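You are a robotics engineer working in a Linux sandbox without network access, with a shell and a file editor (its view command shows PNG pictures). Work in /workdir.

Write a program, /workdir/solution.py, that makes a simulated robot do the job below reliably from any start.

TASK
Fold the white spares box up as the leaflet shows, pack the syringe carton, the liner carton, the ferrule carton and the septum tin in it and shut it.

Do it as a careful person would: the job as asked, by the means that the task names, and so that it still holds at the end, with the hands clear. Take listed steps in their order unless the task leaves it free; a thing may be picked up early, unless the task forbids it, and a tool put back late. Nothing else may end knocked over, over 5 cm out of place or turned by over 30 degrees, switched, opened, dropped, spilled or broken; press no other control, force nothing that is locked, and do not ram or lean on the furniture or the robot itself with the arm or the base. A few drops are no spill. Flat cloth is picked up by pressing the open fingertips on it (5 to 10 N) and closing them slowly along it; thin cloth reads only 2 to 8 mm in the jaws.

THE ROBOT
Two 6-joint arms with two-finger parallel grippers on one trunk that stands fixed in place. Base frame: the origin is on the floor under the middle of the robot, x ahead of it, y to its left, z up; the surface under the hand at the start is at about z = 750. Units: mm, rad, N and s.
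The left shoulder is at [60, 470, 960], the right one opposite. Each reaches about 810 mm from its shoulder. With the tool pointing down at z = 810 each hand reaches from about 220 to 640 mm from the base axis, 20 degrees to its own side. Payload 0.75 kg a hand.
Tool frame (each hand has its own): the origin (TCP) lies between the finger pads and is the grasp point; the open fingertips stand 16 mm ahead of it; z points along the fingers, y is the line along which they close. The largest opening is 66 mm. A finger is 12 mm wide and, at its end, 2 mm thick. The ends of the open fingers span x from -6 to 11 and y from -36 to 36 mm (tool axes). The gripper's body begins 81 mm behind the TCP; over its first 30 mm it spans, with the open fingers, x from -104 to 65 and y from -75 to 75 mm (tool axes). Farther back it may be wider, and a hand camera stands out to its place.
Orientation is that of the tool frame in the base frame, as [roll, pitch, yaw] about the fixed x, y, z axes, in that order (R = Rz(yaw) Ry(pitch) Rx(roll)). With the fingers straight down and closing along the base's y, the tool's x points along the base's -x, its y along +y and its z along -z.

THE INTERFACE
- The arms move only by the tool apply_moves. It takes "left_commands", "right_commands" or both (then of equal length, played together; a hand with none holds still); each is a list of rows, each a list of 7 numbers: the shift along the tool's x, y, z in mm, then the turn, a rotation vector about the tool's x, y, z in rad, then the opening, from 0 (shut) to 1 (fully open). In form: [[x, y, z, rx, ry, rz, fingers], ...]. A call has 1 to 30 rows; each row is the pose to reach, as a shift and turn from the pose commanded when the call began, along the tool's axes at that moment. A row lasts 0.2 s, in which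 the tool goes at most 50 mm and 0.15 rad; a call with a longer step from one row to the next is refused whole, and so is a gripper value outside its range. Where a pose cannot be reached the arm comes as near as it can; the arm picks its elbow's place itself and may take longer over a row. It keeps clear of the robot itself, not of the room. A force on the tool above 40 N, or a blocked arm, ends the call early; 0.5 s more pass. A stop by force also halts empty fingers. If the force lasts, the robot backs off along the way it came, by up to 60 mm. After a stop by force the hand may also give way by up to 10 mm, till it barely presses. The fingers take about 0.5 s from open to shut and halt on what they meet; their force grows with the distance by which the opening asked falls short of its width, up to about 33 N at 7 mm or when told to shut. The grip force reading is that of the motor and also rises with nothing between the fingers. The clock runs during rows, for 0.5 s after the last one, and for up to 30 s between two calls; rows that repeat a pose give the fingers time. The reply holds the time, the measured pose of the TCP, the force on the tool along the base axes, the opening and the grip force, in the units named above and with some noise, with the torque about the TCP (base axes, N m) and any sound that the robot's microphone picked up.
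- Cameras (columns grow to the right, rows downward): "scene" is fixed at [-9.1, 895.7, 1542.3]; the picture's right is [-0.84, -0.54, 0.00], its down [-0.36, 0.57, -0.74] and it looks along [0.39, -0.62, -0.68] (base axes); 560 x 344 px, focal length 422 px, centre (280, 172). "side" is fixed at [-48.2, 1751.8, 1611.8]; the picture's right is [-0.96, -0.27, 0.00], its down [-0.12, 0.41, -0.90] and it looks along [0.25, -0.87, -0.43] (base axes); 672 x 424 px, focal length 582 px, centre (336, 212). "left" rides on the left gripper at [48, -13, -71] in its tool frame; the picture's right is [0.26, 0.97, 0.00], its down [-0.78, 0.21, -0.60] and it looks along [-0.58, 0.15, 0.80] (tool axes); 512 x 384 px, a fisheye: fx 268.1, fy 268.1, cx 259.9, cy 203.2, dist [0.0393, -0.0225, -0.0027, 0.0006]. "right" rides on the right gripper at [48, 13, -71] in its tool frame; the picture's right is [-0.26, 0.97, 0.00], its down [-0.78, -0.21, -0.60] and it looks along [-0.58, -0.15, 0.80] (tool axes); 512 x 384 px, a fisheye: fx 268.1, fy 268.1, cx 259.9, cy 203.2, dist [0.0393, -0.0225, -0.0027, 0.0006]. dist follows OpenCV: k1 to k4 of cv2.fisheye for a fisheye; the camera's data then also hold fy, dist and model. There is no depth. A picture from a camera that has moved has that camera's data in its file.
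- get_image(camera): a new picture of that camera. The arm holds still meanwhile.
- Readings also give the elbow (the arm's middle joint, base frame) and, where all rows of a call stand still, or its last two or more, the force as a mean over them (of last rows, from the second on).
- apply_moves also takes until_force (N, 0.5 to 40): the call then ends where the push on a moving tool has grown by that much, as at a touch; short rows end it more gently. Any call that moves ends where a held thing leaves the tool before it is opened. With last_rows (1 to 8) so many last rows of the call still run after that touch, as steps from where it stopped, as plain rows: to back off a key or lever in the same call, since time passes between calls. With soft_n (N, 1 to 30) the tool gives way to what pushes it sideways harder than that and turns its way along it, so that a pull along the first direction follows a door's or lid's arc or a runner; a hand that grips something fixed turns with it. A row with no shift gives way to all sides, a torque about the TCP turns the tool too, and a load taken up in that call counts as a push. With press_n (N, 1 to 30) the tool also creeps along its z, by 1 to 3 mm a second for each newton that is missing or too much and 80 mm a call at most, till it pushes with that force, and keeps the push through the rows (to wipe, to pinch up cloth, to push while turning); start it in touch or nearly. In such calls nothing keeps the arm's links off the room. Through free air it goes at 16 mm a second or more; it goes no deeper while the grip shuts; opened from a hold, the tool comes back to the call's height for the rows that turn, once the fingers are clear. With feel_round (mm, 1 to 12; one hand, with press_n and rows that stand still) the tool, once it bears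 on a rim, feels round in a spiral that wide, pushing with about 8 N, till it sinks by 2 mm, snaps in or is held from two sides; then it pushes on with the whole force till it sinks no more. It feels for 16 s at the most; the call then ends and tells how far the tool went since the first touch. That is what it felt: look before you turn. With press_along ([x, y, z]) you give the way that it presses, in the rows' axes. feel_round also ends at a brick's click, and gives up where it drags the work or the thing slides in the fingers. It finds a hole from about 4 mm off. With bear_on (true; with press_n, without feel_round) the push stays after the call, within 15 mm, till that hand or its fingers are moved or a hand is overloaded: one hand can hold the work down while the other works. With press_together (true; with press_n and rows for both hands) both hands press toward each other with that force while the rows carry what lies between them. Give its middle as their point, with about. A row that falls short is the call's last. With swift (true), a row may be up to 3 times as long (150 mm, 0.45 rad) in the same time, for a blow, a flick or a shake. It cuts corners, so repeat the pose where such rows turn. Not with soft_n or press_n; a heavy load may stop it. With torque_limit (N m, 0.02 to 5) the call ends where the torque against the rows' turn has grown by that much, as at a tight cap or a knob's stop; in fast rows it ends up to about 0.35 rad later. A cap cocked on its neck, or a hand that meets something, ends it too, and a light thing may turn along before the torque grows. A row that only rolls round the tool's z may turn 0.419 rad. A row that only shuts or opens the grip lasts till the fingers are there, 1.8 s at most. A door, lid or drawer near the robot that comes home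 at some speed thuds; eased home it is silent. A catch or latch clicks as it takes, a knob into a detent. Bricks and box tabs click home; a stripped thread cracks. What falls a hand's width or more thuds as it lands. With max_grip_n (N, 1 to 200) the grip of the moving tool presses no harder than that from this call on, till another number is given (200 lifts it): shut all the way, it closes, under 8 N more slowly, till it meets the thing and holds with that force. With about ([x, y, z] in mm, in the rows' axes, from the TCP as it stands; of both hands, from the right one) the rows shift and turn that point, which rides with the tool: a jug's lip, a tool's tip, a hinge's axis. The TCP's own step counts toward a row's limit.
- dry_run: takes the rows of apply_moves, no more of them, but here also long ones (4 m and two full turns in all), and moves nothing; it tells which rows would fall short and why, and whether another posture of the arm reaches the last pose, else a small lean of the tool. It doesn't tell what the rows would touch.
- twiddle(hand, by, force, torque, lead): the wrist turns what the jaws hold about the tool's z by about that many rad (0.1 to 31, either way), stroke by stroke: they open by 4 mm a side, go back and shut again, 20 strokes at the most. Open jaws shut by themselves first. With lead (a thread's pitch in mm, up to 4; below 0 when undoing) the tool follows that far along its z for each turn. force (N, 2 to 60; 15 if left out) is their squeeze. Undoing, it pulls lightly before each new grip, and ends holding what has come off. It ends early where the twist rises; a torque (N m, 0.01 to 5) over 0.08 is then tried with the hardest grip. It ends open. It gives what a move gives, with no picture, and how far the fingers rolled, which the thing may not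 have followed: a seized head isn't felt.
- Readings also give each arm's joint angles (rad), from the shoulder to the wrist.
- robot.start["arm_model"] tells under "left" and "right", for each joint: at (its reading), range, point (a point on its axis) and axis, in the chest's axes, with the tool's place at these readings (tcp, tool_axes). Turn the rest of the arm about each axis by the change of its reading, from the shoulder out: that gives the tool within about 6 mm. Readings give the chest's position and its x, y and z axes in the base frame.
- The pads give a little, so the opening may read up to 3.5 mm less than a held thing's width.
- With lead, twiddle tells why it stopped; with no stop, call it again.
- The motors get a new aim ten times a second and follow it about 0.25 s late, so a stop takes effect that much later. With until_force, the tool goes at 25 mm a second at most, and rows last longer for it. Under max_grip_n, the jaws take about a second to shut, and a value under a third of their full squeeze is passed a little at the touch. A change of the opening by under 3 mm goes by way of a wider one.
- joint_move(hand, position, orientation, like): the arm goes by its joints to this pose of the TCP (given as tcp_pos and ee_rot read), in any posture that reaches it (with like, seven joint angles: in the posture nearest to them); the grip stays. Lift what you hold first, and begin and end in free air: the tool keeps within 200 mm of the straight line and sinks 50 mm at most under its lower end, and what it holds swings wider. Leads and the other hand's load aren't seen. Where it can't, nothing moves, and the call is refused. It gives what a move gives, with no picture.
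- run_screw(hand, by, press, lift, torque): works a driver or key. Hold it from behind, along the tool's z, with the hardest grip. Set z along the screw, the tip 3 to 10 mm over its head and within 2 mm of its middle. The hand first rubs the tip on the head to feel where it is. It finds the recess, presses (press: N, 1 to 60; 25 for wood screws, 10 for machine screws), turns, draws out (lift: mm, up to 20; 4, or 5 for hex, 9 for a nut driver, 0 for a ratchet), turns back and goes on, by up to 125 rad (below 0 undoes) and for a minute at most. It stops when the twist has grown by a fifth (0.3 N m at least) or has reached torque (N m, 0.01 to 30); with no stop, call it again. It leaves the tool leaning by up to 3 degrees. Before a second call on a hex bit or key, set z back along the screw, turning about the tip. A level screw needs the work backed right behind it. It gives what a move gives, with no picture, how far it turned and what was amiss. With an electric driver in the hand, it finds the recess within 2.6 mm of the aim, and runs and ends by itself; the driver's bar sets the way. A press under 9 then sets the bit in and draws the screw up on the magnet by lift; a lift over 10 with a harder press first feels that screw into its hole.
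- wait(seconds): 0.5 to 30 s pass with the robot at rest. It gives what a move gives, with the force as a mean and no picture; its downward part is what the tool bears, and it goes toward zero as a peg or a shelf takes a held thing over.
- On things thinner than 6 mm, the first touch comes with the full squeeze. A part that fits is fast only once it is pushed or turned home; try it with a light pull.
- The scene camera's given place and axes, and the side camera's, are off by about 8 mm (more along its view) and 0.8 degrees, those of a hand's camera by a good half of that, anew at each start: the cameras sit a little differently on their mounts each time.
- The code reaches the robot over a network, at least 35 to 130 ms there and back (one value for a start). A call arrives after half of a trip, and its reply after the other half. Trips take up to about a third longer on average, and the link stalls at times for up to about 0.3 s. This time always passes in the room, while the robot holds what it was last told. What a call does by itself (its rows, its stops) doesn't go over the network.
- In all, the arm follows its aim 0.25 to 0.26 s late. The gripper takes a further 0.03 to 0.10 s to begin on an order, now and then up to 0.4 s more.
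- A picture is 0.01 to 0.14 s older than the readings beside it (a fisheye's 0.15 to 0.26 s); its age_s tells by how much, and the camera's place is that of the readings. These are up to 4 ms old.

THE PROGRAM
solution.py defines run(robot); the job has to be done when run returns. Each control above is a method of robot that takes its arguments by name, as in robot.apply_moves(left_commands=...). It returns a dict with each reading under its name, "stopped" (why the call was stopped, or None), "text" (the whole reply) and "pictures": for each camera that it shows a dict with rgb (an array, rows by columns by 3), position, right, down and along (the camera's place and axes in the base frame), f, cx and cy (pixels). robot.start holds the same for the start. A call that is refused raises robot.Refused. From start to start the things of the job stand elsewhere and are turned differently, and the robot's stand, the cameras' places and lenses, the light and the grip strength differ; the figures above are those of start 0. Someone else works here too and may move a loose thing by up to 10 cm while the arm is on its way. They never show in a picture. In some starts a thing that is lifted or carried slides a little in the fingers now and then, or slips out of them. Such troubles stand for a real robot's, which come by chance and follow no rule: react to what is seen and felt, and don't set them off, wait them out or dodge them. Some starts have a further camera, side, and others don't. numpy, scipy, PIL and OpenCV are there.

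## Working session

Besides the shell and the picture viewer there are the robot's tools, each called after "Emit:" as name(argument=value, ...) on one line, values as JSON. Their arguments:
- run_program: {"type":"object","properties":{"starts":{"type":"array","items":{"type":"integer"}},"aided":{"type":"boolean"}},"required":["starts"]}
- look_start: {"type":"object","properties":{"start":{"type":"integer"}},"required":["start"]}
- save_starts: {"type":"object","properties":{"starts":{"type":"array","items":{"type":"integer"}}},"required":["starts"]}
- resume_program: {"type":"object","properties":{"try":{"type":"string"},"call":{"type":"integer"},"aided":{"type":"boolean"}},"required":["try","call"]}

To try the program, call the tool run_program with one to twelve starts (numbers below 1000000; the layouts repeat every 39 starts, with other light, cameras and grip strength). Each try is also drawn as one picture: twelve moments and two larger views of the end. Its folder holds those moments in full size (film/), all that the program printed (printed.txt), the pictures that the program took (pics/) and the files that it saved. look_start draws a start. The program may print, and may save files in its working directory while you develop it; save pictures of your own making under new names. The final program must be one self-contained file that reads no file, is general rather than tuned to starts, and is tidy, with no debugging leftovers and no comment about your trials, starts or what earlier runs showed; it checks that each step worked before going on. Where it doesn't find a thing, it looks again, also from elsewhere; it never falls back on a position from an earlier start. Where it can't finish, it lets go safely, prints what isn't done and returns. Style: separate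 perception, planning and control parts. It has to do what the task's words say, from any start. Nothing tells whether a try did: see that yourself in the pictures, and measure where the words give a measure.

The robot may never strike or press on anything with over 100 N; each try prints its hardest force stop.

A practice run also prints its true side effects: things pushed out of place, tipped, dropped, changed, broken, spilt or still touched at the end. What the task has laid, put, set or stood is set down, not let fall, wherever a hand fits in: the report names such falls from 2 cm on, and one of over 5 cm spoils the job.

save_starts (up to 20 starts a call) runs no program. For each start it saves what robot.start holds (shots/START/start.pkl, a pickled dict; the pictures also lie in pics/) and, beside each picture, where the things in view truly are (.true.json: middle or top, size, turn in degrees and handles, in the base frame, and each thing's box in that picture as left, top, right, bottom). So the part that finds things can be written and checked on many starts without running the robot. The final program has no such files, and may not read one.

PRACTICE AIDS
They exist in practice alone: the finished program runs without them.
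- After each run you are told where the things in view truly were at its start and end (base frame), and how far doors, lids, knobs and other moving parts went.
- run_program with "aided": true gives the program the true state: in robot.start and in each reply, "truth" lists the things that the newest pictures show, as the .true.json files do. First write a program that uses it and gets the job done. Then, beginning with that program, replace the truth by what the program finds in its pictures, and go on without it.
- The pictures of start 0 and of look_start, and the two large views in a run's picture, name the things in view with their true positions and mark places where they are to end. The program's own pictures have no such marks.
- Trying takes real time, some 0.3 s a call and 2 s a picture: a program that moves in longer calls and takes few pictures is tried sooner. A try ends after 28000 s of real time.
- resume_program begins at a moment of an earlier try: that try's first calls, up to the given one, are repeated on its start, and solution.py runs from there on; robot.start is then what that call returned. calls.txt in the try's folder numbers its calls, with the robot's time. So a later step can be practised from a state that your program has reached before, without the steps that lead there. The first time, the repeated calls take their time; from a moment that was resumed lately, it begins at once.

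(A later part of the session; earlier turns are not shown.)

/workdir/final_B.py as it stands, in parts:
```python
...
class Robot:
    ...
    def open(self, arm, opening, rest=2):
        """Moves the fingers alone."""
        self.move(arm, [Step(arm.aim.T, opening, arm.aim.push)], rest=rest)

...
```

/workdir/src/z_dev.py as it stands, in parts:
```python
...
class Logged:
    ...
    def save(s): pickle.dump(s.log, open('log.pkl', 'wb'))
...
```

```bash
cd /workdir; sed -n 260,345p runs/101_start1265/calls.txt | awk '{printf "%s:%s%s ", $1,$2,($4=="apply_moves"?"":"["substr($4,1,3)"]")}'; echo; ls runs/101_start1265/pics | tail -40 | tr '\n' ' '; ls runs/101_start1265/film; cat mk; cat new/z_dev.py; grep -n "class Crease" -A48 new/f_plan.py
```

```text
260:528.7[wai] 261:530.8 262:532.0 263:533.3 264:536.2 265:536.4[get] 266:539.0 267:539.1[get] 268:546.8 269:551.2 270:551.4[get] 271:553.4 272:554.7 273:556.8 274:558.0 275:559.3 276:563.2 277:563.3[get] 278:566.3 279:566.4[get] 280:577.8 281:578.0[get] 282:586.4 283:588.3 284:589.8 285:591.7 286:593.1 287:598.7 288:599.8 289:601.0 290:602.5 291:603.7 292:605.0 293:606.2 294:607.5 295:610.7 296:612.0 297:613.8 298:615.3 299:616.3 300:617.4 301:619.2 302:620.3 303:621.4 304:623.2 305:624.1[joi] 306:625.0[joi] 307:628.5 308:628.6[get] 309:638.5 310:638.9[get] 311:646.2 312:648.1 313:649.5 314:652.6 315:654.3 316:657.2 317:658.2 318:659.5 319:660.7 320:663.8 321:665.1 322:666.9 323:668.4 324:669.4 325:670.5 326:671.5 327:673.4 328:674.5 329:675.5 330:677.4 331:678.3[joi] 332:679.2[joi] 333:682.6 334:682.8[get] 335:692.3 336:692.5[get] 337:696.4 338:698.3 339:699.7 340:703.2 341:704.9 342:707.8 343:708.8 344:710.0 345:711.3 
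477_left.json 477_left.png 479_right.json 479_right.png 490_left.json 490_left.png 497_left.json 497_left.png 500_left.json 500_left.png 507_left.json 507_left.png 509_left.json 509_left.png 512_right.json 512_right.png 536_left.json 536_left.png 538_right.json 538_right.png 562_left.json 562_left.png 564_right.json 564_right.png 590_left.json 590_left.png 592_right.json 592_right.png 617_left.json 617_left.png 619_right.json 619_right.png 644_left.json 644_left.png 646_right.json 646_right.png 672_left.json 672_left.png 674_right.json 674_right.png 00_0s.png
01_50s.png
02_89s.png
03_146s.png
04_212s.png
05_295s.png
06_411s.png
07_578s.png
08_757s.png
09_937s.png
10_1097s.png
11_1241s.png
#!/bin/bash
# mk [python lines to append]
cd /workdir; cat new/[a-y]_*.py new/z_dev.py > solution.py; for l in "$@"; do if [ -f "$l" ]; then cat "$l"; else echo "$l"; fi; done >> solution.py; python3 -m py_compile solution.py && echo ok


import pickle, time, sys, os, traceback
np.set_printoptions(suppress=True, linewidth=200)
SHORT = {'left side': 'side_l', 'right side': 'side_r', 'front wall': 'front', 'wall top': 'top', 'inner wall': 'inner', 'back wall': 'back', 'lid': 'lid', 'lid flap': 'flap',
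         'left lid wing': 'wing_l', 'right lid wing': 'wing_r', 'left front ear': 'ear_lf', 'left back ear': 'ear_lb', 'right front ear': 'ear_rf', 'right back ear': 'ear_rb'}
LONG = {v: k for k, v in SHORT.items()}
ABBR = dict(side_l='sl', side_r='sr', front='f', top='t', inner='i', back='b', lid='l', flap='fl', wing_l='wl', wing_r='wr', ear_lf='lf', ear_lb='lb', ear_rf='rf', ear_rb='rb')
START = int(os.getcwd().split('start')[-1].split('_')[0]) if 'start' in os.getcwd() else 0
V = START // 39
class Logged:
    def __init__(s, robot):
        s._r = robot; s.start = robot.start; s.Refused = robot.Refused; s.log = [('start', {}, robot.start)]; s.truth = {}; s.n = 0; s.clock = 0; s.cpu = 0; s.shown = {}
        s.take(robot.start)
    def take(s, r):
        s.clock = r.get('clock', s.clock)
        for t in r.get('truth') or []:
            s.truth[t['name'].replace('white spares box', 'box').replace('box ', '')] = (s.n, t)
    def __getattr__(s, k):
        f = getattr(s._r, k)
        def g(**a):
            if s.n > MOST: raise RuntimeError('too many calls')
            r = f(**a); s.n += 1; s.log.append((k, a, r if k == 'get_image' else {**r, 'pictures': None})); s.take(r); return r
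        return g
def where(depth=2):
    names = []
    for f in traceback.extract_stack()[:-depth][::-1]:
        if f.name not in ('_took', '_order', '_play', 'move_both', 'move', 'travel', '<lambda>', 'took', 'open', 'press', 'see_box', 'seen') and len(names) < 2: names.append(f.name)
    return '<'.join(names)
def tstr(L):
    b = L.truth.get('box'); out = ''
    if b: out = f"{b[1]['centre'][0]:.0f},{b[1]['centre'][1]:.0f},{b[1]['centre'][2] - 751:.0f},y{b[1]['yaw']:.0f}" + ('' if b[0] == L.n else '?')
    for k, h in SHORT.items():
        if k in L.truth:
            a = round(L.truth[k][1]['now'])
            if a != L.shown.get(h, 0): out += f" {ABBR[h]}={a}"; L.shown[h] = a
    return out
def instrument(R):
    L, tr = R.robot, R.tracker; took, see = R._took, tr.see_box; last = {}
    def _took(reply):
        took(reply); B = inv(tr.floor()); s = ''
        for arm in R.arms.values():
            p = apply(B @ arm.pose, (2.6, 0, TIP)); key = (*p.round(0), round(arm.width))
            if key != last.get(arm.side) or arm.aim.push: s += f"{arm.side[0].upper()}({p[0]:.0f},{p[1]:.1f},{p[2]:.1f} w{arm.width:.1f} g{arm.squeeze:.0f} F{arm.force[2]:.0f}) "
            last[arm.side] = key
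        print(L.n, f"{L.clock:.0f}s", where(), s + '|', tstr(L), *[l for l in reply['text'].split('\n') if l.startswith('heard')], ('STOP ' + reply['stopped'][:90]) if reply['stopped'] else '')
    def seen(view, side, near, guesses=({},)):
        pickle.dump(dict(x=tr.belief.x, P=tr.belief.P, side=side, near=near, guesses=guesses, n=L.n), open(f'see_{L.n}.pkl', 'wb'))
        t = time.process_time(); ok = see(view, side, near, guesses); B = tr.floor(); s = ''
        b = L.truth.get('box')
        if b: s = f"d({B[0, 3] - b[1]['centre'][0]:.0f},{B[1, 3] - b[1]['centre'][1]:.0f},y{yaw_of(B) - b[1]['yaw']:.0f})"
        for h, a in tr.angles().items():
            t0 = L.truth.get(LONG[h]); true = t0[1]['now'] if t0 else None
            if h in guesses[0] or (true is not None and abs(a - true) > 4): s += f" {ABBR[h]}{a:.0f}" + (f"/{true:.0f}" + ('' if t0[0] == L.n else '?') + ('!!' if abs(a - true) > 4 else '') if t0 else '')
        print(L.n, 'SEE', where(), side[0], 'ok' if ok else 'FAIL', f"{time.process_time() - t:.1f}s at {B[0, 3]:.0f},{B[1, 3]:.0f},y{yaw_of(B):.0f}", s); return ok
    R._took, tr.see_box = _took, seen
    global find_thing
    find = find_thing
    def found(shot, thing, bench):
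        fit = find(shot, thing, bench); t = L.truth.get(thing.name)
        if fit and where().split('<')[0] != 'survey' or fit and fit[1] < 4: print(L.n, 'THING', thing.name[:4], fit[0].middle.round(), f"y{fit[0].yaw % 180:.0f} w{fit[0].size[1]:.0f} m{fit[1]:.1f}", t and (fit[0].middle - t[1]['centre'][:2]).round(), t and f"z{t[1]['centre'][2]:.0f} tilt{t[1].get('tilt')}", apply(inv(tr.floor()), (*fit[0].middle, 0))[:2].round())
        return fit
    find_thing = found
    pick = Packer.pick
    def picked(s, arm, thing, hold, turn):
        print(L.n, 'PICK', arm.side, thing.name, 'width', hold.width, 'tilt', round(np.degrees(np.arccos(-hold.T[2, 2]))), 'turn', turn); return pick(s, arm, thing, hold, turn)
    Packer.pick = picked
def save_state(R, bench, tag):
    d = dict(x=R.tracker.belief.x, P=R.tracker.belief.P, start={k: v for k, v in R.robot.start.items() if k != 'pictures'}, truth=R.robot.truth, n=R.robot.n, clicks=R.clicks,
             edge=bench.edge, tray=bench.tray and (bench.tray.middle, bench.tray.yaw, bench.tray.size),
             arms={s: dict(command=a.command, aim=(a.aim.T, a.aim.opening, a.aim.push), q_aim=a.q_aim, way=a.way, learnt=a.learnt) for s, a in R.arms.items()})
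    pickle.dump(d, open(f'state_{tag}.pkl', 'wb')); print('STATE', tag, 'call', R.robot.n, f"{R.robot.clock:.0f}s cpu {time.process_time():.0f} real {time.time() - T0:.0f}")
def load_state(L, path):
    d = pickle.load(open(path, 'rb')); now = L.start; L.start = {**d['start'], **now}; R = Robot(L); bench = Workplace()
    R.tracker.belief.x, R.tracker.belief.P = d['x'], d['P']; L.truth = {**d['truth'], **L.truth}; L.n = d['n']; R.clicks = d['clicks']
    bench.edge, bench.tray = d['edge'], d['tray'] and Patch(*d['tray'])
    for s, a in R.arms.items():
        a.__dict__.update(d['arms'][s]); a.aim = Step(*a.aim)
    return R, bench
RESUME, LAST, T0, MOST = None, None, time.time(), 950
def run(robot):
    global RESUME, LAST
    sys.stdout = open('more.txt', 'w', buffering=1)
    if isinstance(RESUME, dict): RESUME = None if robot.start['clock'] < 1 else RESUME[START]
    if isinstance(LAST, tuple): LAST = LAST[bool(RESUME)]
    L = Logged(robot); R, bench = load_state(L, RESUME) if RESUME else (Robot(L), Workplace()); instrument(R)
    tags = 'cameras blank edge tray room ears front back wings pack shut'.split(); todo = [(t, s) for t, (_, s) in zip(tags, stages(R, bench))]
    if RESUME: todo = todo[tags.index(RESUME.split('state_')[1][:-4]) + 1:]
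    try:
        for tag, stage in todo:
            if not carry_out(Worker(R, bench), tag, stage): raise Trouble('gave up ' + tag)
            save_state(R, bench, tag)
            if tag in ('tray', 'room'):
                t = L.truth.get('grey picking tray'); print('BENCH edge', round(bench.edge), 'tray', bench.tray.middle, bench.tray.yaw, t and (t[1]['centre'], t[1]['yaw'] % 180))
            if tag == LAST: break
        print('DONE')
    except Trouble as e: print('TROUBLE', e)
    except Exception: print('CRASH', traceback.format_exc())
    finally: pickle.dump(L.log, open('log.pkl', 'wb'))
49:class Crease:
50-    """Paths in the plane across a level crease: x leads out along the flat flap and z up, from the hinge's axis.
51-    A tool with a positive tilt leans over the panel that the flap hangs on; lean tips it along the crease."""
52-
53-    def __init__(self, floor, name, flip=1, along=0.0, lean=0.0):
54-        p = PANELS[name]
55-        across = np.cross(Z, p.outward)
56-        self.frame = floor @ pose(np.c_[p.outward, across, Z], p.hinge + along * across)
57-        self.name, self.length, self.flip, self.lean = name, p.length, flip, lean
58-
59-    @staticmethod
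60-    def on_flap(angle, r, outside=0.0):
61-        return xz(r * cos(angle) + outside * sin(angle), r * sin(angle) - outside * cos(angle))
62-
63-    def tool(self, point, tilt, opening=0.0, finger=MIDDLE):
64-        along = xz(sin(tilt), -cos(tilt)) * cos(self.lean) + Y * sin(self.lean)
65-        return self.frame @ tool_pose(point, along, xz(cos(tilt), sin(tilt)), opening, finger, self.flip)
66-
67-    def step(self, point, tilt, opening=0.0, finger=MIDDLE, push=0.0):
68-        return Step(self.tool(point, tilt, opening, finger), opening, push)
69-
70-    def fingertips(self, T, opening):
71-        """Where the inner and the outer fingertip of a tool's pose lie."""
72-        return apply(inv(self.frame) @ T, [(TIP_MIDDLE, k * self.flip * opening / 2, TIP) for k in (INNER, OUTER)])
73-
74-
75-class Grip:
76-    """A hold on a panel, given as the tool's pose in the blank's flat coordinates."""
77-
78-    def __init__(self, floor, angles, name, held):
79-        self.floor, self.angles, self.name, self.held = floor, dict(angles), name, held
80-
81-    @classmethod
82-    def at(cls, floor, angles, name, point, along, flip):
83-        return cls(floor, angles, name, tool_pose((*point, CARD / 2), (*along, 0), Z, flip=flip))
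84-
85-    @classmethod
86-    def taken(cls, floor, angles, name, T):
87-        return cls(floor, angles, name, inv(panel_poses(floor, angles)[name]) @ T)
88-
89-    def step(self, angles=None, opening=0.0, push=0.0):
90-        return Step(panel_poses(self.floor, {**self.angles, **(angles or {})})[self.name] @ self.held, opening, push)
91-
92-    def path(self, *keys, push=0.0):
93-        """Steps that take the folds from their angles through each set of new ones."""
94-        steps, last = [], self.angles
95-        for key in keys:
96-            count = int(max(abs(key[h] - last[h]) for h in key) / 9) + 1
97-            steps += [self.step({**last, **{h: last[h] + t * (key[h] - last[h]) for h in key}}, 0.0, push)
```

```bash
cd /workdir; grep -H "STOP.*force" runs/0[7-9]*/more.txt runs/100*/more.txt 2>/dev/null | grep -E "shut_wall|insist|press_home|latch|sweep" | cut -c1-260 | tail -20; echo; grep -H -E "insist<shut_wall" runs/09[0-9]*/more.txt runs/100*/more.txt | cut -c1-200 | tail -50
```

```text
runs/094_start341/more.txt:457 931s insist<shut_wall L(51,-66.8,54.8 w51.1 g2 F4) R(-52,-30.8,63.0 w26.9 g0 F-0) | 387,235,0,y-9 sl=90 t=51 i=60 lf=116 rf=127 STOP stopped in row 4 (left hand): the force on the tool passed its limit at 45 N (the readings
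runs/094_start341/more.txt:482 981s insist<shut_wall L(49,-69.1,55.0 w50.4 g4 F1) R(-55,-30.4,62.8 w26.4 g0 F0) | 386,233,0,y-10 sl=90 t=50 i=61 lf=116 rf=126 STOP stopped in row 4 (left hand): the force on the tool passed its limit at 43 N (the readings
runs/094_start341/more.txt:508 1031s insist<shut_wall L(47,-66.4,52.1 w52.8 g18 F4) R(-55,-30.1,61.5 w27.2 g0 F2) | 384,231,0,y-11 f=81 t=30 i=82 lf=114 rf=125 STOP stopped in row 4 (left hand): the force on the tool passed its limit at 40 N (the readings
runs/094_start341/more.txt:533 1079s insist<shut_wall L(48,-70.0,53.4 w64.9 g0 F1) R(-58,-29.6,62.6 w26.5 g0 F2) | 387,245,0,y-13 f=80 t=49 i=61 lf=110 rf=128 STOP stopped in row 4 (left hand): the force on the tool passed its limit at 40 N (the readings
runs/094_start341/more.txt:559 1129s insist<shut_wall L(48,-69.5,53.3 w62.3 g2 F4) R(-57,-30.5,62.3 w26.7 g0 F5) | 386,241,0,y-16 sl=89 f=80 t=49 i=61 lf=110 rf=127 STOP stopped in row 4 (left hand): the force on the tool passed its limit at 41 N (the readings
runs/094_start341/more.txt:616 1233s insist<shut_wall L(49,-68.8,54.8 w53.4 g0 F-6) R(-56,-29.9,63.8 w26.9 g0 F6) | 383,233,0,y-10 sl=89 t=45 i=66 lf=114 rf=130 STOP stopped in row 4 (left hand): the force on the tool passed its limit at 40 N (the readings
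runs/094_start341/more.txt:641 1281s insist<shut_wall L(48,-68.0,53.4 w60.0 g2 F-0) R(-56,-29.7,63.3 w27.0 g0 F4) | 380,228,0,y-11 sl=89 t=51 i=59 lf=112 STOP stopped in row 4 (left hand): the force on the tool passed its limit at 40 N (the readings
runs/094_start341/more.txt:666 1330s insist<shut_wall L(47,-66.2,51.7 w52.3 g20 F4) R(-56,-29.2,63.0 w27.5 g0 F2) | 380,223,0,y-12 sl=87 f=83 t=29 i=82 lf=105 rf=127 STOP stopped in row 4 (left hand): the force on the tool passed its limit at 40 N (the reading
runs/094_start341/more.txt:691 1379s insist<shut_wall L(48,-70.6,53.8 w50.7 g1 F1) R(-56,-29.3,64.1 w26.8 g0 F-1) | 380,222,1,y-13 sl=89 lf=112 rf=127 STOP stopped in row 4 (left hand): the force on the tool passed its limit at 40 N (the readings
runs/094_start341/more.txt:716 1430s insist<shut_wall L(48,-69.7,53.8 w53.1 g5 F0) R(-56,-29.2,64.0 w26.8 g0 F1) | 380,215,0,y-14 sl=89 t=47 i=63 lf=110 rf=128 STOP stopped in row 4 (left hand): the force on the tool passed its limit at 40 N (the readings
runs/094_start341/more.txt:742 1480s insist<shut_wall L(49,-69.3,53.8 w62.7 g0 F1) R(-56,-29.3,63.9 w27.1 g0 F1) | 378,214,0,y-15 f=82 t=49 i=61 lf=107 STOP stopped in row 2 (left hand): the force on the tool passed its limit at 47 N (the readings
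runs/094_start341/more.txt:767 1530s insist<shut_wall L(48,-67.9,53.9 w51.0 g4 F0) R(-57,-28.5,64.2 w26.5 g0 F1) | 378,206,0,y-18 sl=86 f=83 t=45 i=63 lf=100 rf=129 STOP stopped in row 4 (left hand): the force on the tool passed its limit at 40 N (the readings
runs/094_start341/more.txt:807 1615s insist<shut_wall L(49,-68.6,53.0 w53.6 g8 F2) R(-55,-29.6,63.9 w27.3 g0 F0) | 386,232,0,y-12 t=47 i=63 rf=128 STOP stopped in row 2 (left hand): the force on the tool passed its limit at 46 N (the readings
runs/094_start343/more.txt:271 562s insist<shut_wall L(52,-65.0,53.0 w48.5 g0 F3) R(-48,-29.4,62.8 w27.5 g0 F1) | 369,230,0,y-11 sl=86 sr=86 t=35 i=66 lf=112 rf=112 STOP stopped in row 4 (left hand): the force on the tool passed its limit at 41 N (the readings
runs/095_start321/more.txt:234 481s insist<shut_wall L(49,-68.6,58.4 w44.5 g0 F2) R(-52,-31.6,66.2 w27.9 g0 F2) | 390,230,0,y-12 t=44 i=48 STOP stopped in row 2 (left hand): the force on the tool passed its limit at 43 N (the readings
runs/095_start328/more.txt:269 565s insist<shut_wall L(48,-67.5,54.9 w46.0 g4 F4) R(-54,-28.3,65.5 w27.4 g0 F-2) | 361,225,0,y-13 sr=87 f=91 t=48 i=52 lf=115 rf=119 STOP stopped in row 4 (left hand): the force on the tool passed its limit at 40 N (the readings
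runs/095_start339/more.txt:248 493s insist<shut_wall L(50,-66.0,61.9 w47.4 g0 F0) R(-55,-29.1,73.4 w27.2 g0 F3) | 363,234,0,y-10 f=98 t=58 i=20 rf=144 STOP stopped in row 3 (left hand): the force on the tool passed its limit at 48 N (the readings
runs/095_start348/more.txt:348 662s insist<shut_wall L(50,-63.9,57.6 w42.0 g1 F6) R(-53,-28.7,68.4 w27.0 g0 F1) | 390,236,0,y-12 sl=84 sr=84 STOP stopped in row 4 (left hand): the force on the tool passed its limit at 44 N (the readings
runs/095_start348/more.txt:432 828s insist<shut_wall L(48,-70.0,51.5 w62.1 g0 F2) R(-55,-33.8,62.2 w26.7 g0 F3) | 405,226,1,y-7 t=48 i=68 lf=101 rf=112 STOP stopped in row 4 (left hand): the force on the tool passed its limit at 40 N (the readings
runs/096_start339/more.txt:262 532s insist<shut_wall L(50,-64.6,60.5 w43.4 g1 F6) R(-56,-39.2,71.8 w27.1 g0 F4) | 364,231,0,y-11 i=18 lf=145 STOP stopped in row 3 (left hand): the force on the tool passed its limit at 41 N (the readings

runs/094_start341/more.txt:767 1530s insist<shut_wall L(48,-67.9,53.9 w51.0 g4 F0) R(-57,-28.5,64.2 w26.5 g0 F1) | 378,206,0,y-18 sl=86 f=83 t=45 i=63 lf=100 rf=129 STOP stopped in row 4 (left hand): 
runs/094_start341/more.txt:806 1614s insist<shut_wall L(48,-67.0,52.1 w49.4 g12 F37) R(-55,-30.5,62.3 w25.2 g0 F16) | 385,234,0,y-10 sl=88 f=82 t=34 i=76 lf=107 rf=129 
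runs/094_start341/more.txt:807 1615s insist<shut_wall L(49,-68.6,53.0 w53.6 g8 F2) R(-55,-29.6,63.9 w27.3 g0 F0) | 386,232,0,y-12 t=47 i=63 rf=128 STOP stopped in row 2 (left hand): the force on the t
runs/094_start343/more.txt:271 562s insist<shut_wall L(52,-65.0,53.0 w48.5 g0 F3) R(-48,-29.4,62.8 w27.5 g0 F1) | 369,230,0,y-11 sl=86 sr=86 t=35 i=66 lf=112 rf=112 STOP stopped in row 4 (left hand): 
runs/094_start343/more.txt:296 604s insist<shut_wall L(44,-67.1,23.8 w45.4 g3 F6) R(-57,-28.5,55.3 w26.0 g0 F11) | 371,239,1,y-12 sl=86 sr=86 t=57 i=82 lf=89 rf=89 
runs/094_start343/more.txt:297 606s insist<shut_wall L(49,-66.7,26.2 w45.7 g1 F4) R(-58,-28.5,55.3 w26.4 g0 F10) | 371,239,1,y-12 t=59 i=78 
runs/094_start345/more.txt:295 569s insist<shut_wall L(46,-64.7,25.4 w43.4 g1 F6) R(-59,-29.2,61.5 w27.2 g0 F15) | 385,243,0,y-10 i=79 lf=91 rf=91 
runs/094_start345/more.txt:296 570s insist<shut_wall L(47,-66.1,24.7 w43.4 g1 F3) R(-59,-29.3,61.4 w27.2 g0 F14) | 385,243,0,y-10 t=60 i=80 
runs/094_start345/more.txt:297 571s insist<shut_wall L(48,-67.1,26.3 w42.9 g0 F4) R(-59,-29.4,61.3 w27.3 g0 F14) | 385,243,0,y-10 f=88 t=62 i=77 lf=90 rf=90 
runs/095_start321/more.txt:233 480s insist<shut_wall L(49,-68.3,57.6 w44.1 g4 F38) R(-52,-31.9,65.1 w26.8 g0 F12) | 389,230,0,y-12 t=42 i=50 
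runs/095_start321/more.txt:234 481s insist<shut_wall L(49,-68.6,58.4 w44.5 g0 F2) R(-52,-31.6,66.2 w27.9 g0 F2) | 390,230,0,y-12 t=44 i=48 STOP stopped in row 2 (left hand): the force on the tool pass
runs/095_start321/more.txt:276 563s insist<shut_wall L(45,-66.9,24.5 w43.2 g1 F6) R(-56,-33.6,55.6 w26.5 g0 F11) | 364,237,2,y-11 sl=87 f=87 t=65 i=74 b=-1 lf=89 
runs/095_start321/more.txt:277 565s insist<shut_wall L(48,-66.3,25.5 w43.6 g1 F3) R(-56,-33.8,55.5 w26.5 g0 F11) | 364,237,2,y-10 t=66 i=71 
runs/095_start323/more.txt:260 554s insist<shut_wall L(45,-69.8,27.1 w41.5 g1 F8) R(-57,-36.4,54.6 w25.9 g0 F10) | 354,226,0,y-9 sl=87 f=89 t=64 i=72 lf=92 rf=92 
runs/095_start323/more.txt:261 556s insist<shut_wall L(46,-69.1,23.4 w42.7 g3 F5) R(-57,-36.5,54.4 w26.3 g0 F9) | 354,226,0,y-9 t=68 i=71 lf=91 rf=91 
runs/095_start323/more.txt:262 557s insist<shut_wall L(49,-64.4,23.9 w44.1 g2 F2) R(-56,-36.7,54.0 w26.3 g0 F9) | 352,229,1,y-7 f=87 t=72 i=66 lf=89 rf=89 
runs/095_start323/more.txt:263 558s insist<shut_wall L(49,-64.7,23.9 w43.5 g2 F0) R(-56,-36.8,53.9 w26.0 g0 F9) | 352,229,1,y-7 f=88 
runs/095_start326/more.txt:243 487s insist<shut_wall L(44,-68.2,19.1 w43.7 g1 F6) R(-48,-35.1,53.4 w27.4 g0 F6) | 388,222,0,y-11 i=41 
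runs/095_start326/more.txt:244 488s insist<shut_wall L(48,-67.4,27.4 w46.5 g0 F4) R(-48,-35.1,53.4 w27.4 g0 F6) | 387,222,0,y-11 i=33 
runs/095_start328/more.txt:269 565s insist<shut_wall L(48,-67.5,54.9 w46.0 g4 F4) R(-54,-28.3,65.5 w27.4 g0 F-2) | 361,225,0,y-13 sr=87 f=91 t=48 i=52 lf=115 rf=119 STOP stopped in row 4 (left hand): 
runs/095_start328/more.txt:296 615s insist<shut_wall L(44,-68.4,25.2 w41.4 g1 F6) R(-56,-31.3,56.3 w25.7 g0 F11) | 363,234,2,y-14 sl=88 sr=88 f=87 t=78 i=62 b=-2 rf=89 
runs/095_start328/more.txt:297 616s insist<shut_wall L(47,-67.9,24.5 w42.1 g3 F2) R(-56,-31.5,56.1 w25.6 g0 F12) | 362,233,2,y-14 sl=89 sr=89 t=80 i=59 b=-1 
runs/095_start328/more.txt:298 617s insist<shut_wall L(51,-63.7,27.4 w45.5 g0 F3) R(-56,-32.0,55.2 w26.1 g0 F11) | 360,234,1,y-12 f=88 t=85 i=48 b=0 
runs/095_start328/more.txt:299 619s insist<shut_wall L(46,-65.2,25.5 w44.0 g0 F2) R(-57,-32.2,54.9 w25.6 g0 F14) | 359,234,1,y-11 t=86 i=51 
runs/095_start339/more.txt:248 493s insist<shut_wall L(50,-66.0,61.9 w47.4 g0 F0) R(-55,-29.1,73.4 w27.2 g0 F3) | 363,234,0,y-10 f=98 t=58 i=20 rf=144 STOP stopped in row 3 (left hand): the force on t
runs/095_start339/more.txt:291 583s insist<shut_wall L(47,-68.7,23.8 w57.0 g1 F4) R(-55,-34.9,59.3 w25.9 g0 F12) | 360,229,0,y-11 sl=87 f=88 t=68 i=58 lf=91 rf=91 
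runs/095_start339/more.txt:292 584s insist<shut_wall L(48,-66.2,25.1 w36.6 g0 F4) R(-55,-35.3,58.8 w25.6 g0 F11) | 352,235,2,y-5 t=70 i=75 b=-2 lf=89 rf=89 
runs/095_start341/more.txt:289 570s insist<shut_wall L(46,-66.9,25.9 w44.0 g1 F7) R(-56,-35.1,56.1 w25.6 g0 F11) | 388,230,2,y-11 sl=89 sr=89 f=86 t=73 i=64 b=-2 
runs/095_start348/more.txt:348 662s insist<shut_wall L(50,-63.9,57.6 w42.0 g1 F6) R(-53,-28.7,68.4 w27.0 g0 F1) | 390,236,0,y-12 sl=84 sr=84 STOP stopped in row 4 (left hand): the force on the tool pa
runs/095_start348/more.txt:391 757s insist<shut_wall L(45,-67.8,25.3 w43.8 g1 F5) R(-56,-33.7,55.6 w25.2 g0 F11) | 385,232,3,y-11 sl=88 sr=88 f=88 t=84 i=53 b=-2 rf=89 
runs/095_start348/more.txt:392 758s insist<shut_wall L(47,-67.4,27.5 w42.7 g2 F2) R(-56,-33.9,55.2 w24.9 g0 F11) | 384,232,2,y-10 sl=89 sr=89 f=87 t=87 i=49 
runs/095_start348/more.txt:432 828s insist<shut_wall L(48,-70.0,51.5 w62.1 g0 F2) R(-55,-33.8,62.2 w26.7 g0 F3) | 405,226,1,y-7 t=48 i=68 lf=101 rf=112 STOP stopped in row 4 (left hand): the force on 
runs/095_start349/more.txt:251 491s insist<shut_wall L(45,-68.5,25.2 w43.5 g1 F6) R(-57,-33.6,53.5 w27.9 g0 F2) | 386,224,0,y-11 f=87 t=88 i=47 
runs/095_start349/more.txt:252 492s insist<shut_wall L(48,-67.5,24.9 w43.3 g2 F2) R(-56,-34.0,53.0 w27.6 g0 F3) | 388,224,0,y-11 
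runs/096_start313/more.txt:275 555s insist<shut_wall L(45,-68.6,25.7 w43.6 g1 F6) R(-52,-32.3,48.6 w27.2 g0 F7) | 399,221,0,y-13 sl=88 sr=88 f=88 t=79 i=56 lf=89 rf=89 
runs/096_start313/more.txt:276 557s insist<shut_wall L(49,-65.7,25.7 w41.5 g2 F4) R(-54,-32.2,48.0 w27.0 g0 F6) | 393,223,1,y-9 f=87 t=75 i=62 
runs/096_start314/more.txt:228 443s insist<shut_wall L(45,-73.2,29.9 w43.3 g2 F9) R(-56,-39.3,60.9 w27.1 g0 F10) | 383,220,0,y-9 sl=86 sr=86 i=72 lf=94 
runs/096_start314/more.txt:229 444s insist<shut_wall L(46,-72.8,26.8 w43.9 g4 F10) R(-56,-39.3,60.8 w26.7 g0 F11) | 383,220,0,y-9 i=74 lf=93 rf=93 
runs/096_start314/more.txt:230 445s insist<shut_wall L(46,-70.9,26.6 w44.0 g5 F8) R(-56,-39.4,60.7 w26.7 g0 F10) | 382,221,0,y-8 t=59 
runs/096_start321/more.txt:201 414s insist<shut_wall L(46,-64.7,25.8 w42.9 g0 F5) R(-56,-29.1,53.6 w26.9 g0 F6) | 387,233,0,y-11 sl=86 sr=86 f=89 i=83 lf=91 rf=91 
runs/096_start321/more.txt:202 415s insist<shut_wall L(48,-68.5,27.2 w42.9 g1 F3) R(-56,-29.2,53.5 w27.3 g0 F7) | 389,230,0,y-13 f=88 i=82 lf=90 rf=90 
runs/096_start326/more.txt:233 464s insist<shut_wall L(44,-67.4,22.8 w43.7 g2 F6) R(-57,-32.6,56.2 w27.3 g0 F12) | 383,229,3,y-12 f=86 t=73 i=69 b=-2 
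runs/096_start326/more.txt:234 466s insist<shut_wall L(48,-67.0,26.3 w43.4 g0 F4) R(-57,-32.7,56.0 w27.5 g0 F11) | 384,227,2,y-12 t=76 i=61 b=-1 
runs/096_start339/more.txt:262 532s insist<shut_wall L(50,-64.6,60.5 w43.4 g1 F6) R(-56,-39.2,71.8 w27.1 g0 F4) | 364,231,0,y-11 i=18 lf=145 STOP stopped in row 3 (left hand): the force on the tool pa
runs/096_start339/more.txt:306 628s insist<shut_wall L(45,-69.6,23.9 w43.8 g1 F-0) R(-56,-35.2,59.4 w26.3 g0 F2) | 359,231,6,y-9 sl=89 sr=89 f=86 t=63 i=80 b=-2 STOP stopped in row 4 (left hand): the 
runs/096_start339/more.txt:307 629s insist<shut_wall L(45,-70.0,24.4 w43.3 g1 F-1) R(-56,-35.6,58.8 w26.0 g0 F8) | 357,229,1,y-8 t=65 i=75 b=-1 
runs/096_start339/more.txt:308 631s insist<shut_wall L(46,-70.0,26.4 w43.5 g2 F0) R(-56,-35.7,58.8 w25.7 g0 F7) | 357,229,1,y-8 i=73 
runs/096_start339/more.txt:309 632s insist<shut_wall L(48,-68.6,27.8 w43.5 g3 F-1) R(-56,-35.9,58.8 w25.7 g0 F7) | 357,230,1,y-7 i=72 
runs/096_start348/more.txt:408 771s insist<shut_wall L(49,-68.6,47.9 w47.2 g9 F27) R(-54,-40.4,60.0 w26.2 g0 F12) | 385,232,0,y-10 sl=89 sr=92 f=91 t=40 i=68 lf=115 rf=121 
runs/096_start348/more.txt:409 772s insist<shut_wall L(49,-68.8,46.4 w46.7 g8 F37) R(-54,-40.6,59.8 w26.0 g0 F13) | 386,232,0,y-10 sl=90 t=38 i=71 lf=114 rf=120 
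```

```bash
cd /workdir; python3 -c "
from PIL import Image
a=[Image.open(f'runs/101_start1265/film/{n}.png') for n in ('08_757s','10_1097s')]
print(a[0].size)
w,h=a[0].size
c=[i.crop((int(w*.3),int(h*.2),int(w*.65),int(h*.7))).resize((int(w*.35*3),int(h*.5*3)),Image.LANCZOS) for i in a]
o=Image.new('RGB',(c[0].width*2,c[0].height)); o.paste(c[0],(0,0)); o.paste(c[1],(c[0].width,0)); o.save('/tmp/x.png')"; sed -n 1,69p new/h_work.py; sed -n 113,150p new/h_work.py
```

```text
(640, 400)


# =====================================================================================
# Control: looking, moving the box about, and trying again
# =====================================================================================

class Worker:
    """What all parts of the job need."""

    PARKED = {"left": tool_pose((400, 330, 1010), -Z, Y), "right": tool_pose((330, -380, 960), -Z, Y)}

    def __init__(self, robot, bench):
        self.robot, self.bench = robot, bench
        self.tracker, self.left, self.right = robot.tracker, robot.left, robot.right
        self.missed = None      # the panel on which the fingers last shut in vain

    @property
    def floor(self):
        return self.tracker.floor()

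    def angle(self, name):
        return self.tracker.angles()[name]

    def in_box(self, point, along, closing, opening=FULL_OPENING, finger=MIDDLE, flip=1, push=0.0):
        """A step given in the frame of the box's floor."""
        return Step(self.floor @ tool_pose(point, along, closing, opening, finger, flip), opening, push)

    def park(self, arm):
        if np.linalg.norm(arm.aim.T[:3, 3] - self.PARKED[arm.side][:3, 3]) > 5:
            self.robot.go(arm, Step(self.PARKED[arm.side], FULL_OPENING))

    def over_box(self, y=0, height=190):
        return self.in_box((10, y, height), (-0.25, 0, -1), Y)

    def look(self, arm, stand, moved=4.0, guesses=None, **folds):
        """Finds the box and its folds from the step that stand gives for the box's place. It tries each of the guesses,
        or some angles for each fold that is named. Where the box is not seen, or has been moved, it looks again."""
        guesses = guesses or [dict(zip(folds, angles)) for angles in itertools.product(*folds.values())]
        self.tracker.box_may_move(moved, moved / 3)
        others = [lambda: stand().drawn_back(45)] + [lambda y=y: self.over_box(y, 230) for y in (0, 90, -60) if arm is self.left]
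        view = stand
        for _ in range(8):
            self.robot.go(arm, Step(view().T, stand().opening))
            before = self.floor
            if self.tracker.see_box(self.robot.picture(arm), arm.side, arm.q, guesses):
                if view is stand and np.abs(self.floor - before)[:3, 3].max() < 15:
                    return
                view = stand
            elif others:
                self.tracker.box_may_move(6, 2)
                view = others.pop(0)
            else:
                break
        raise Trouble("the box cannot be made out")

    def let_go(self):
        """Frees both hands from whatever they touch, and lifts them."""
        for arm in (self.left, self.right):
            arm.halted()
            away = Step(arm.pose, min(arm.width + 20, FULL_OPENING))
            steps = [away.raised(2), away.raised(2), away.drawn_back(45).raised(15)] if arm.pose[2, 3] < TABLE_Z + 200 else [away]
            for step in steps:
                with suppress(Trouble):
                    self.robot.move(arm, [step], speed=60, rest=1)
        for arm in (self.left, self.right):
            with suppress(Trouble):
                self.robot.jump(arm, arm.pose)
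        self.tracker.box_may_move(10, 3)

    def drag(self, place):
        """Shifts the box to a place with the fingertips pressed on its floor."""
        arm, robot = self.left, self.robot
        self.look(arm, lambda: self.in_box((0, 0, 90), -Z, Y))
        robot.travel(arm, [self.in_box((0, 0, CARD + 7), -Z, Y)])
        robot.move(arm, [self.in_box((0, 0, CARD), -Z, Y, push=18)], speed=25, rest=1)
        start, shift = arm.pose[:2, 3], place[:2] - self.floor[:2, 3]
        aim = arm.aim.T
        for _ in range(3):
            short = np.r_[shift - (arm.pose[:2, 3] - start), 0]
            if np.abs(short).max() > 5:
                aim = pose(None, short) @ aim
                robot.move(arm, [Step(aim, push=18)], speed=50, rest=1)
        self.tracker.place_box(*self.floor[:2, 3] + arm.pose[:2, 3] - start, yaw_of(self.floor), 8, 2)
        robot.move(arm, [self.in_box((0, 0, CARD), -Z, Y, push=9), self.in_box((0, 0, 80), -Z, Y)])

    def slide(self, place):
        """Slides the box to a place by an upright side; where the hand can hold none, it drags it."""
        def path(grip):
            goal = flat_pose(*place[:2], grip.floor[2, 3] + 1, place[2])
            shift = [blend(pose(None, Z) @ grip.floor, goal, t) @ inv(grip.floor) for t in np.linspace(0, 1, 6)]
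            return [Step(T @ grip.step().T, 0) for T in shift]

        sides = sorted(SIDES, key=lambda name: name == self.missed)
        side = next((name for name in sides if self.angle(name) > 60 and self.ease_of_holding(name, path) > 0.1), None)
        if side is None:
            self.drag(place)
        else:
            self.robot.move(self.left, path(self.take(side, path)), speed=90, turn=20, rest=1, carrying=True)
            self.tracker.place_box(*place, 4, 2)
            self.release(self.left)
        self.look(self.left, lambda: self.over_box(height=130))

    def bring_to(self, place, mm=12):
        self.until(lambda: self.is_at(place, mm), lambda: self.slide(place), 3, "move the box")


class Survey(Worker):
```

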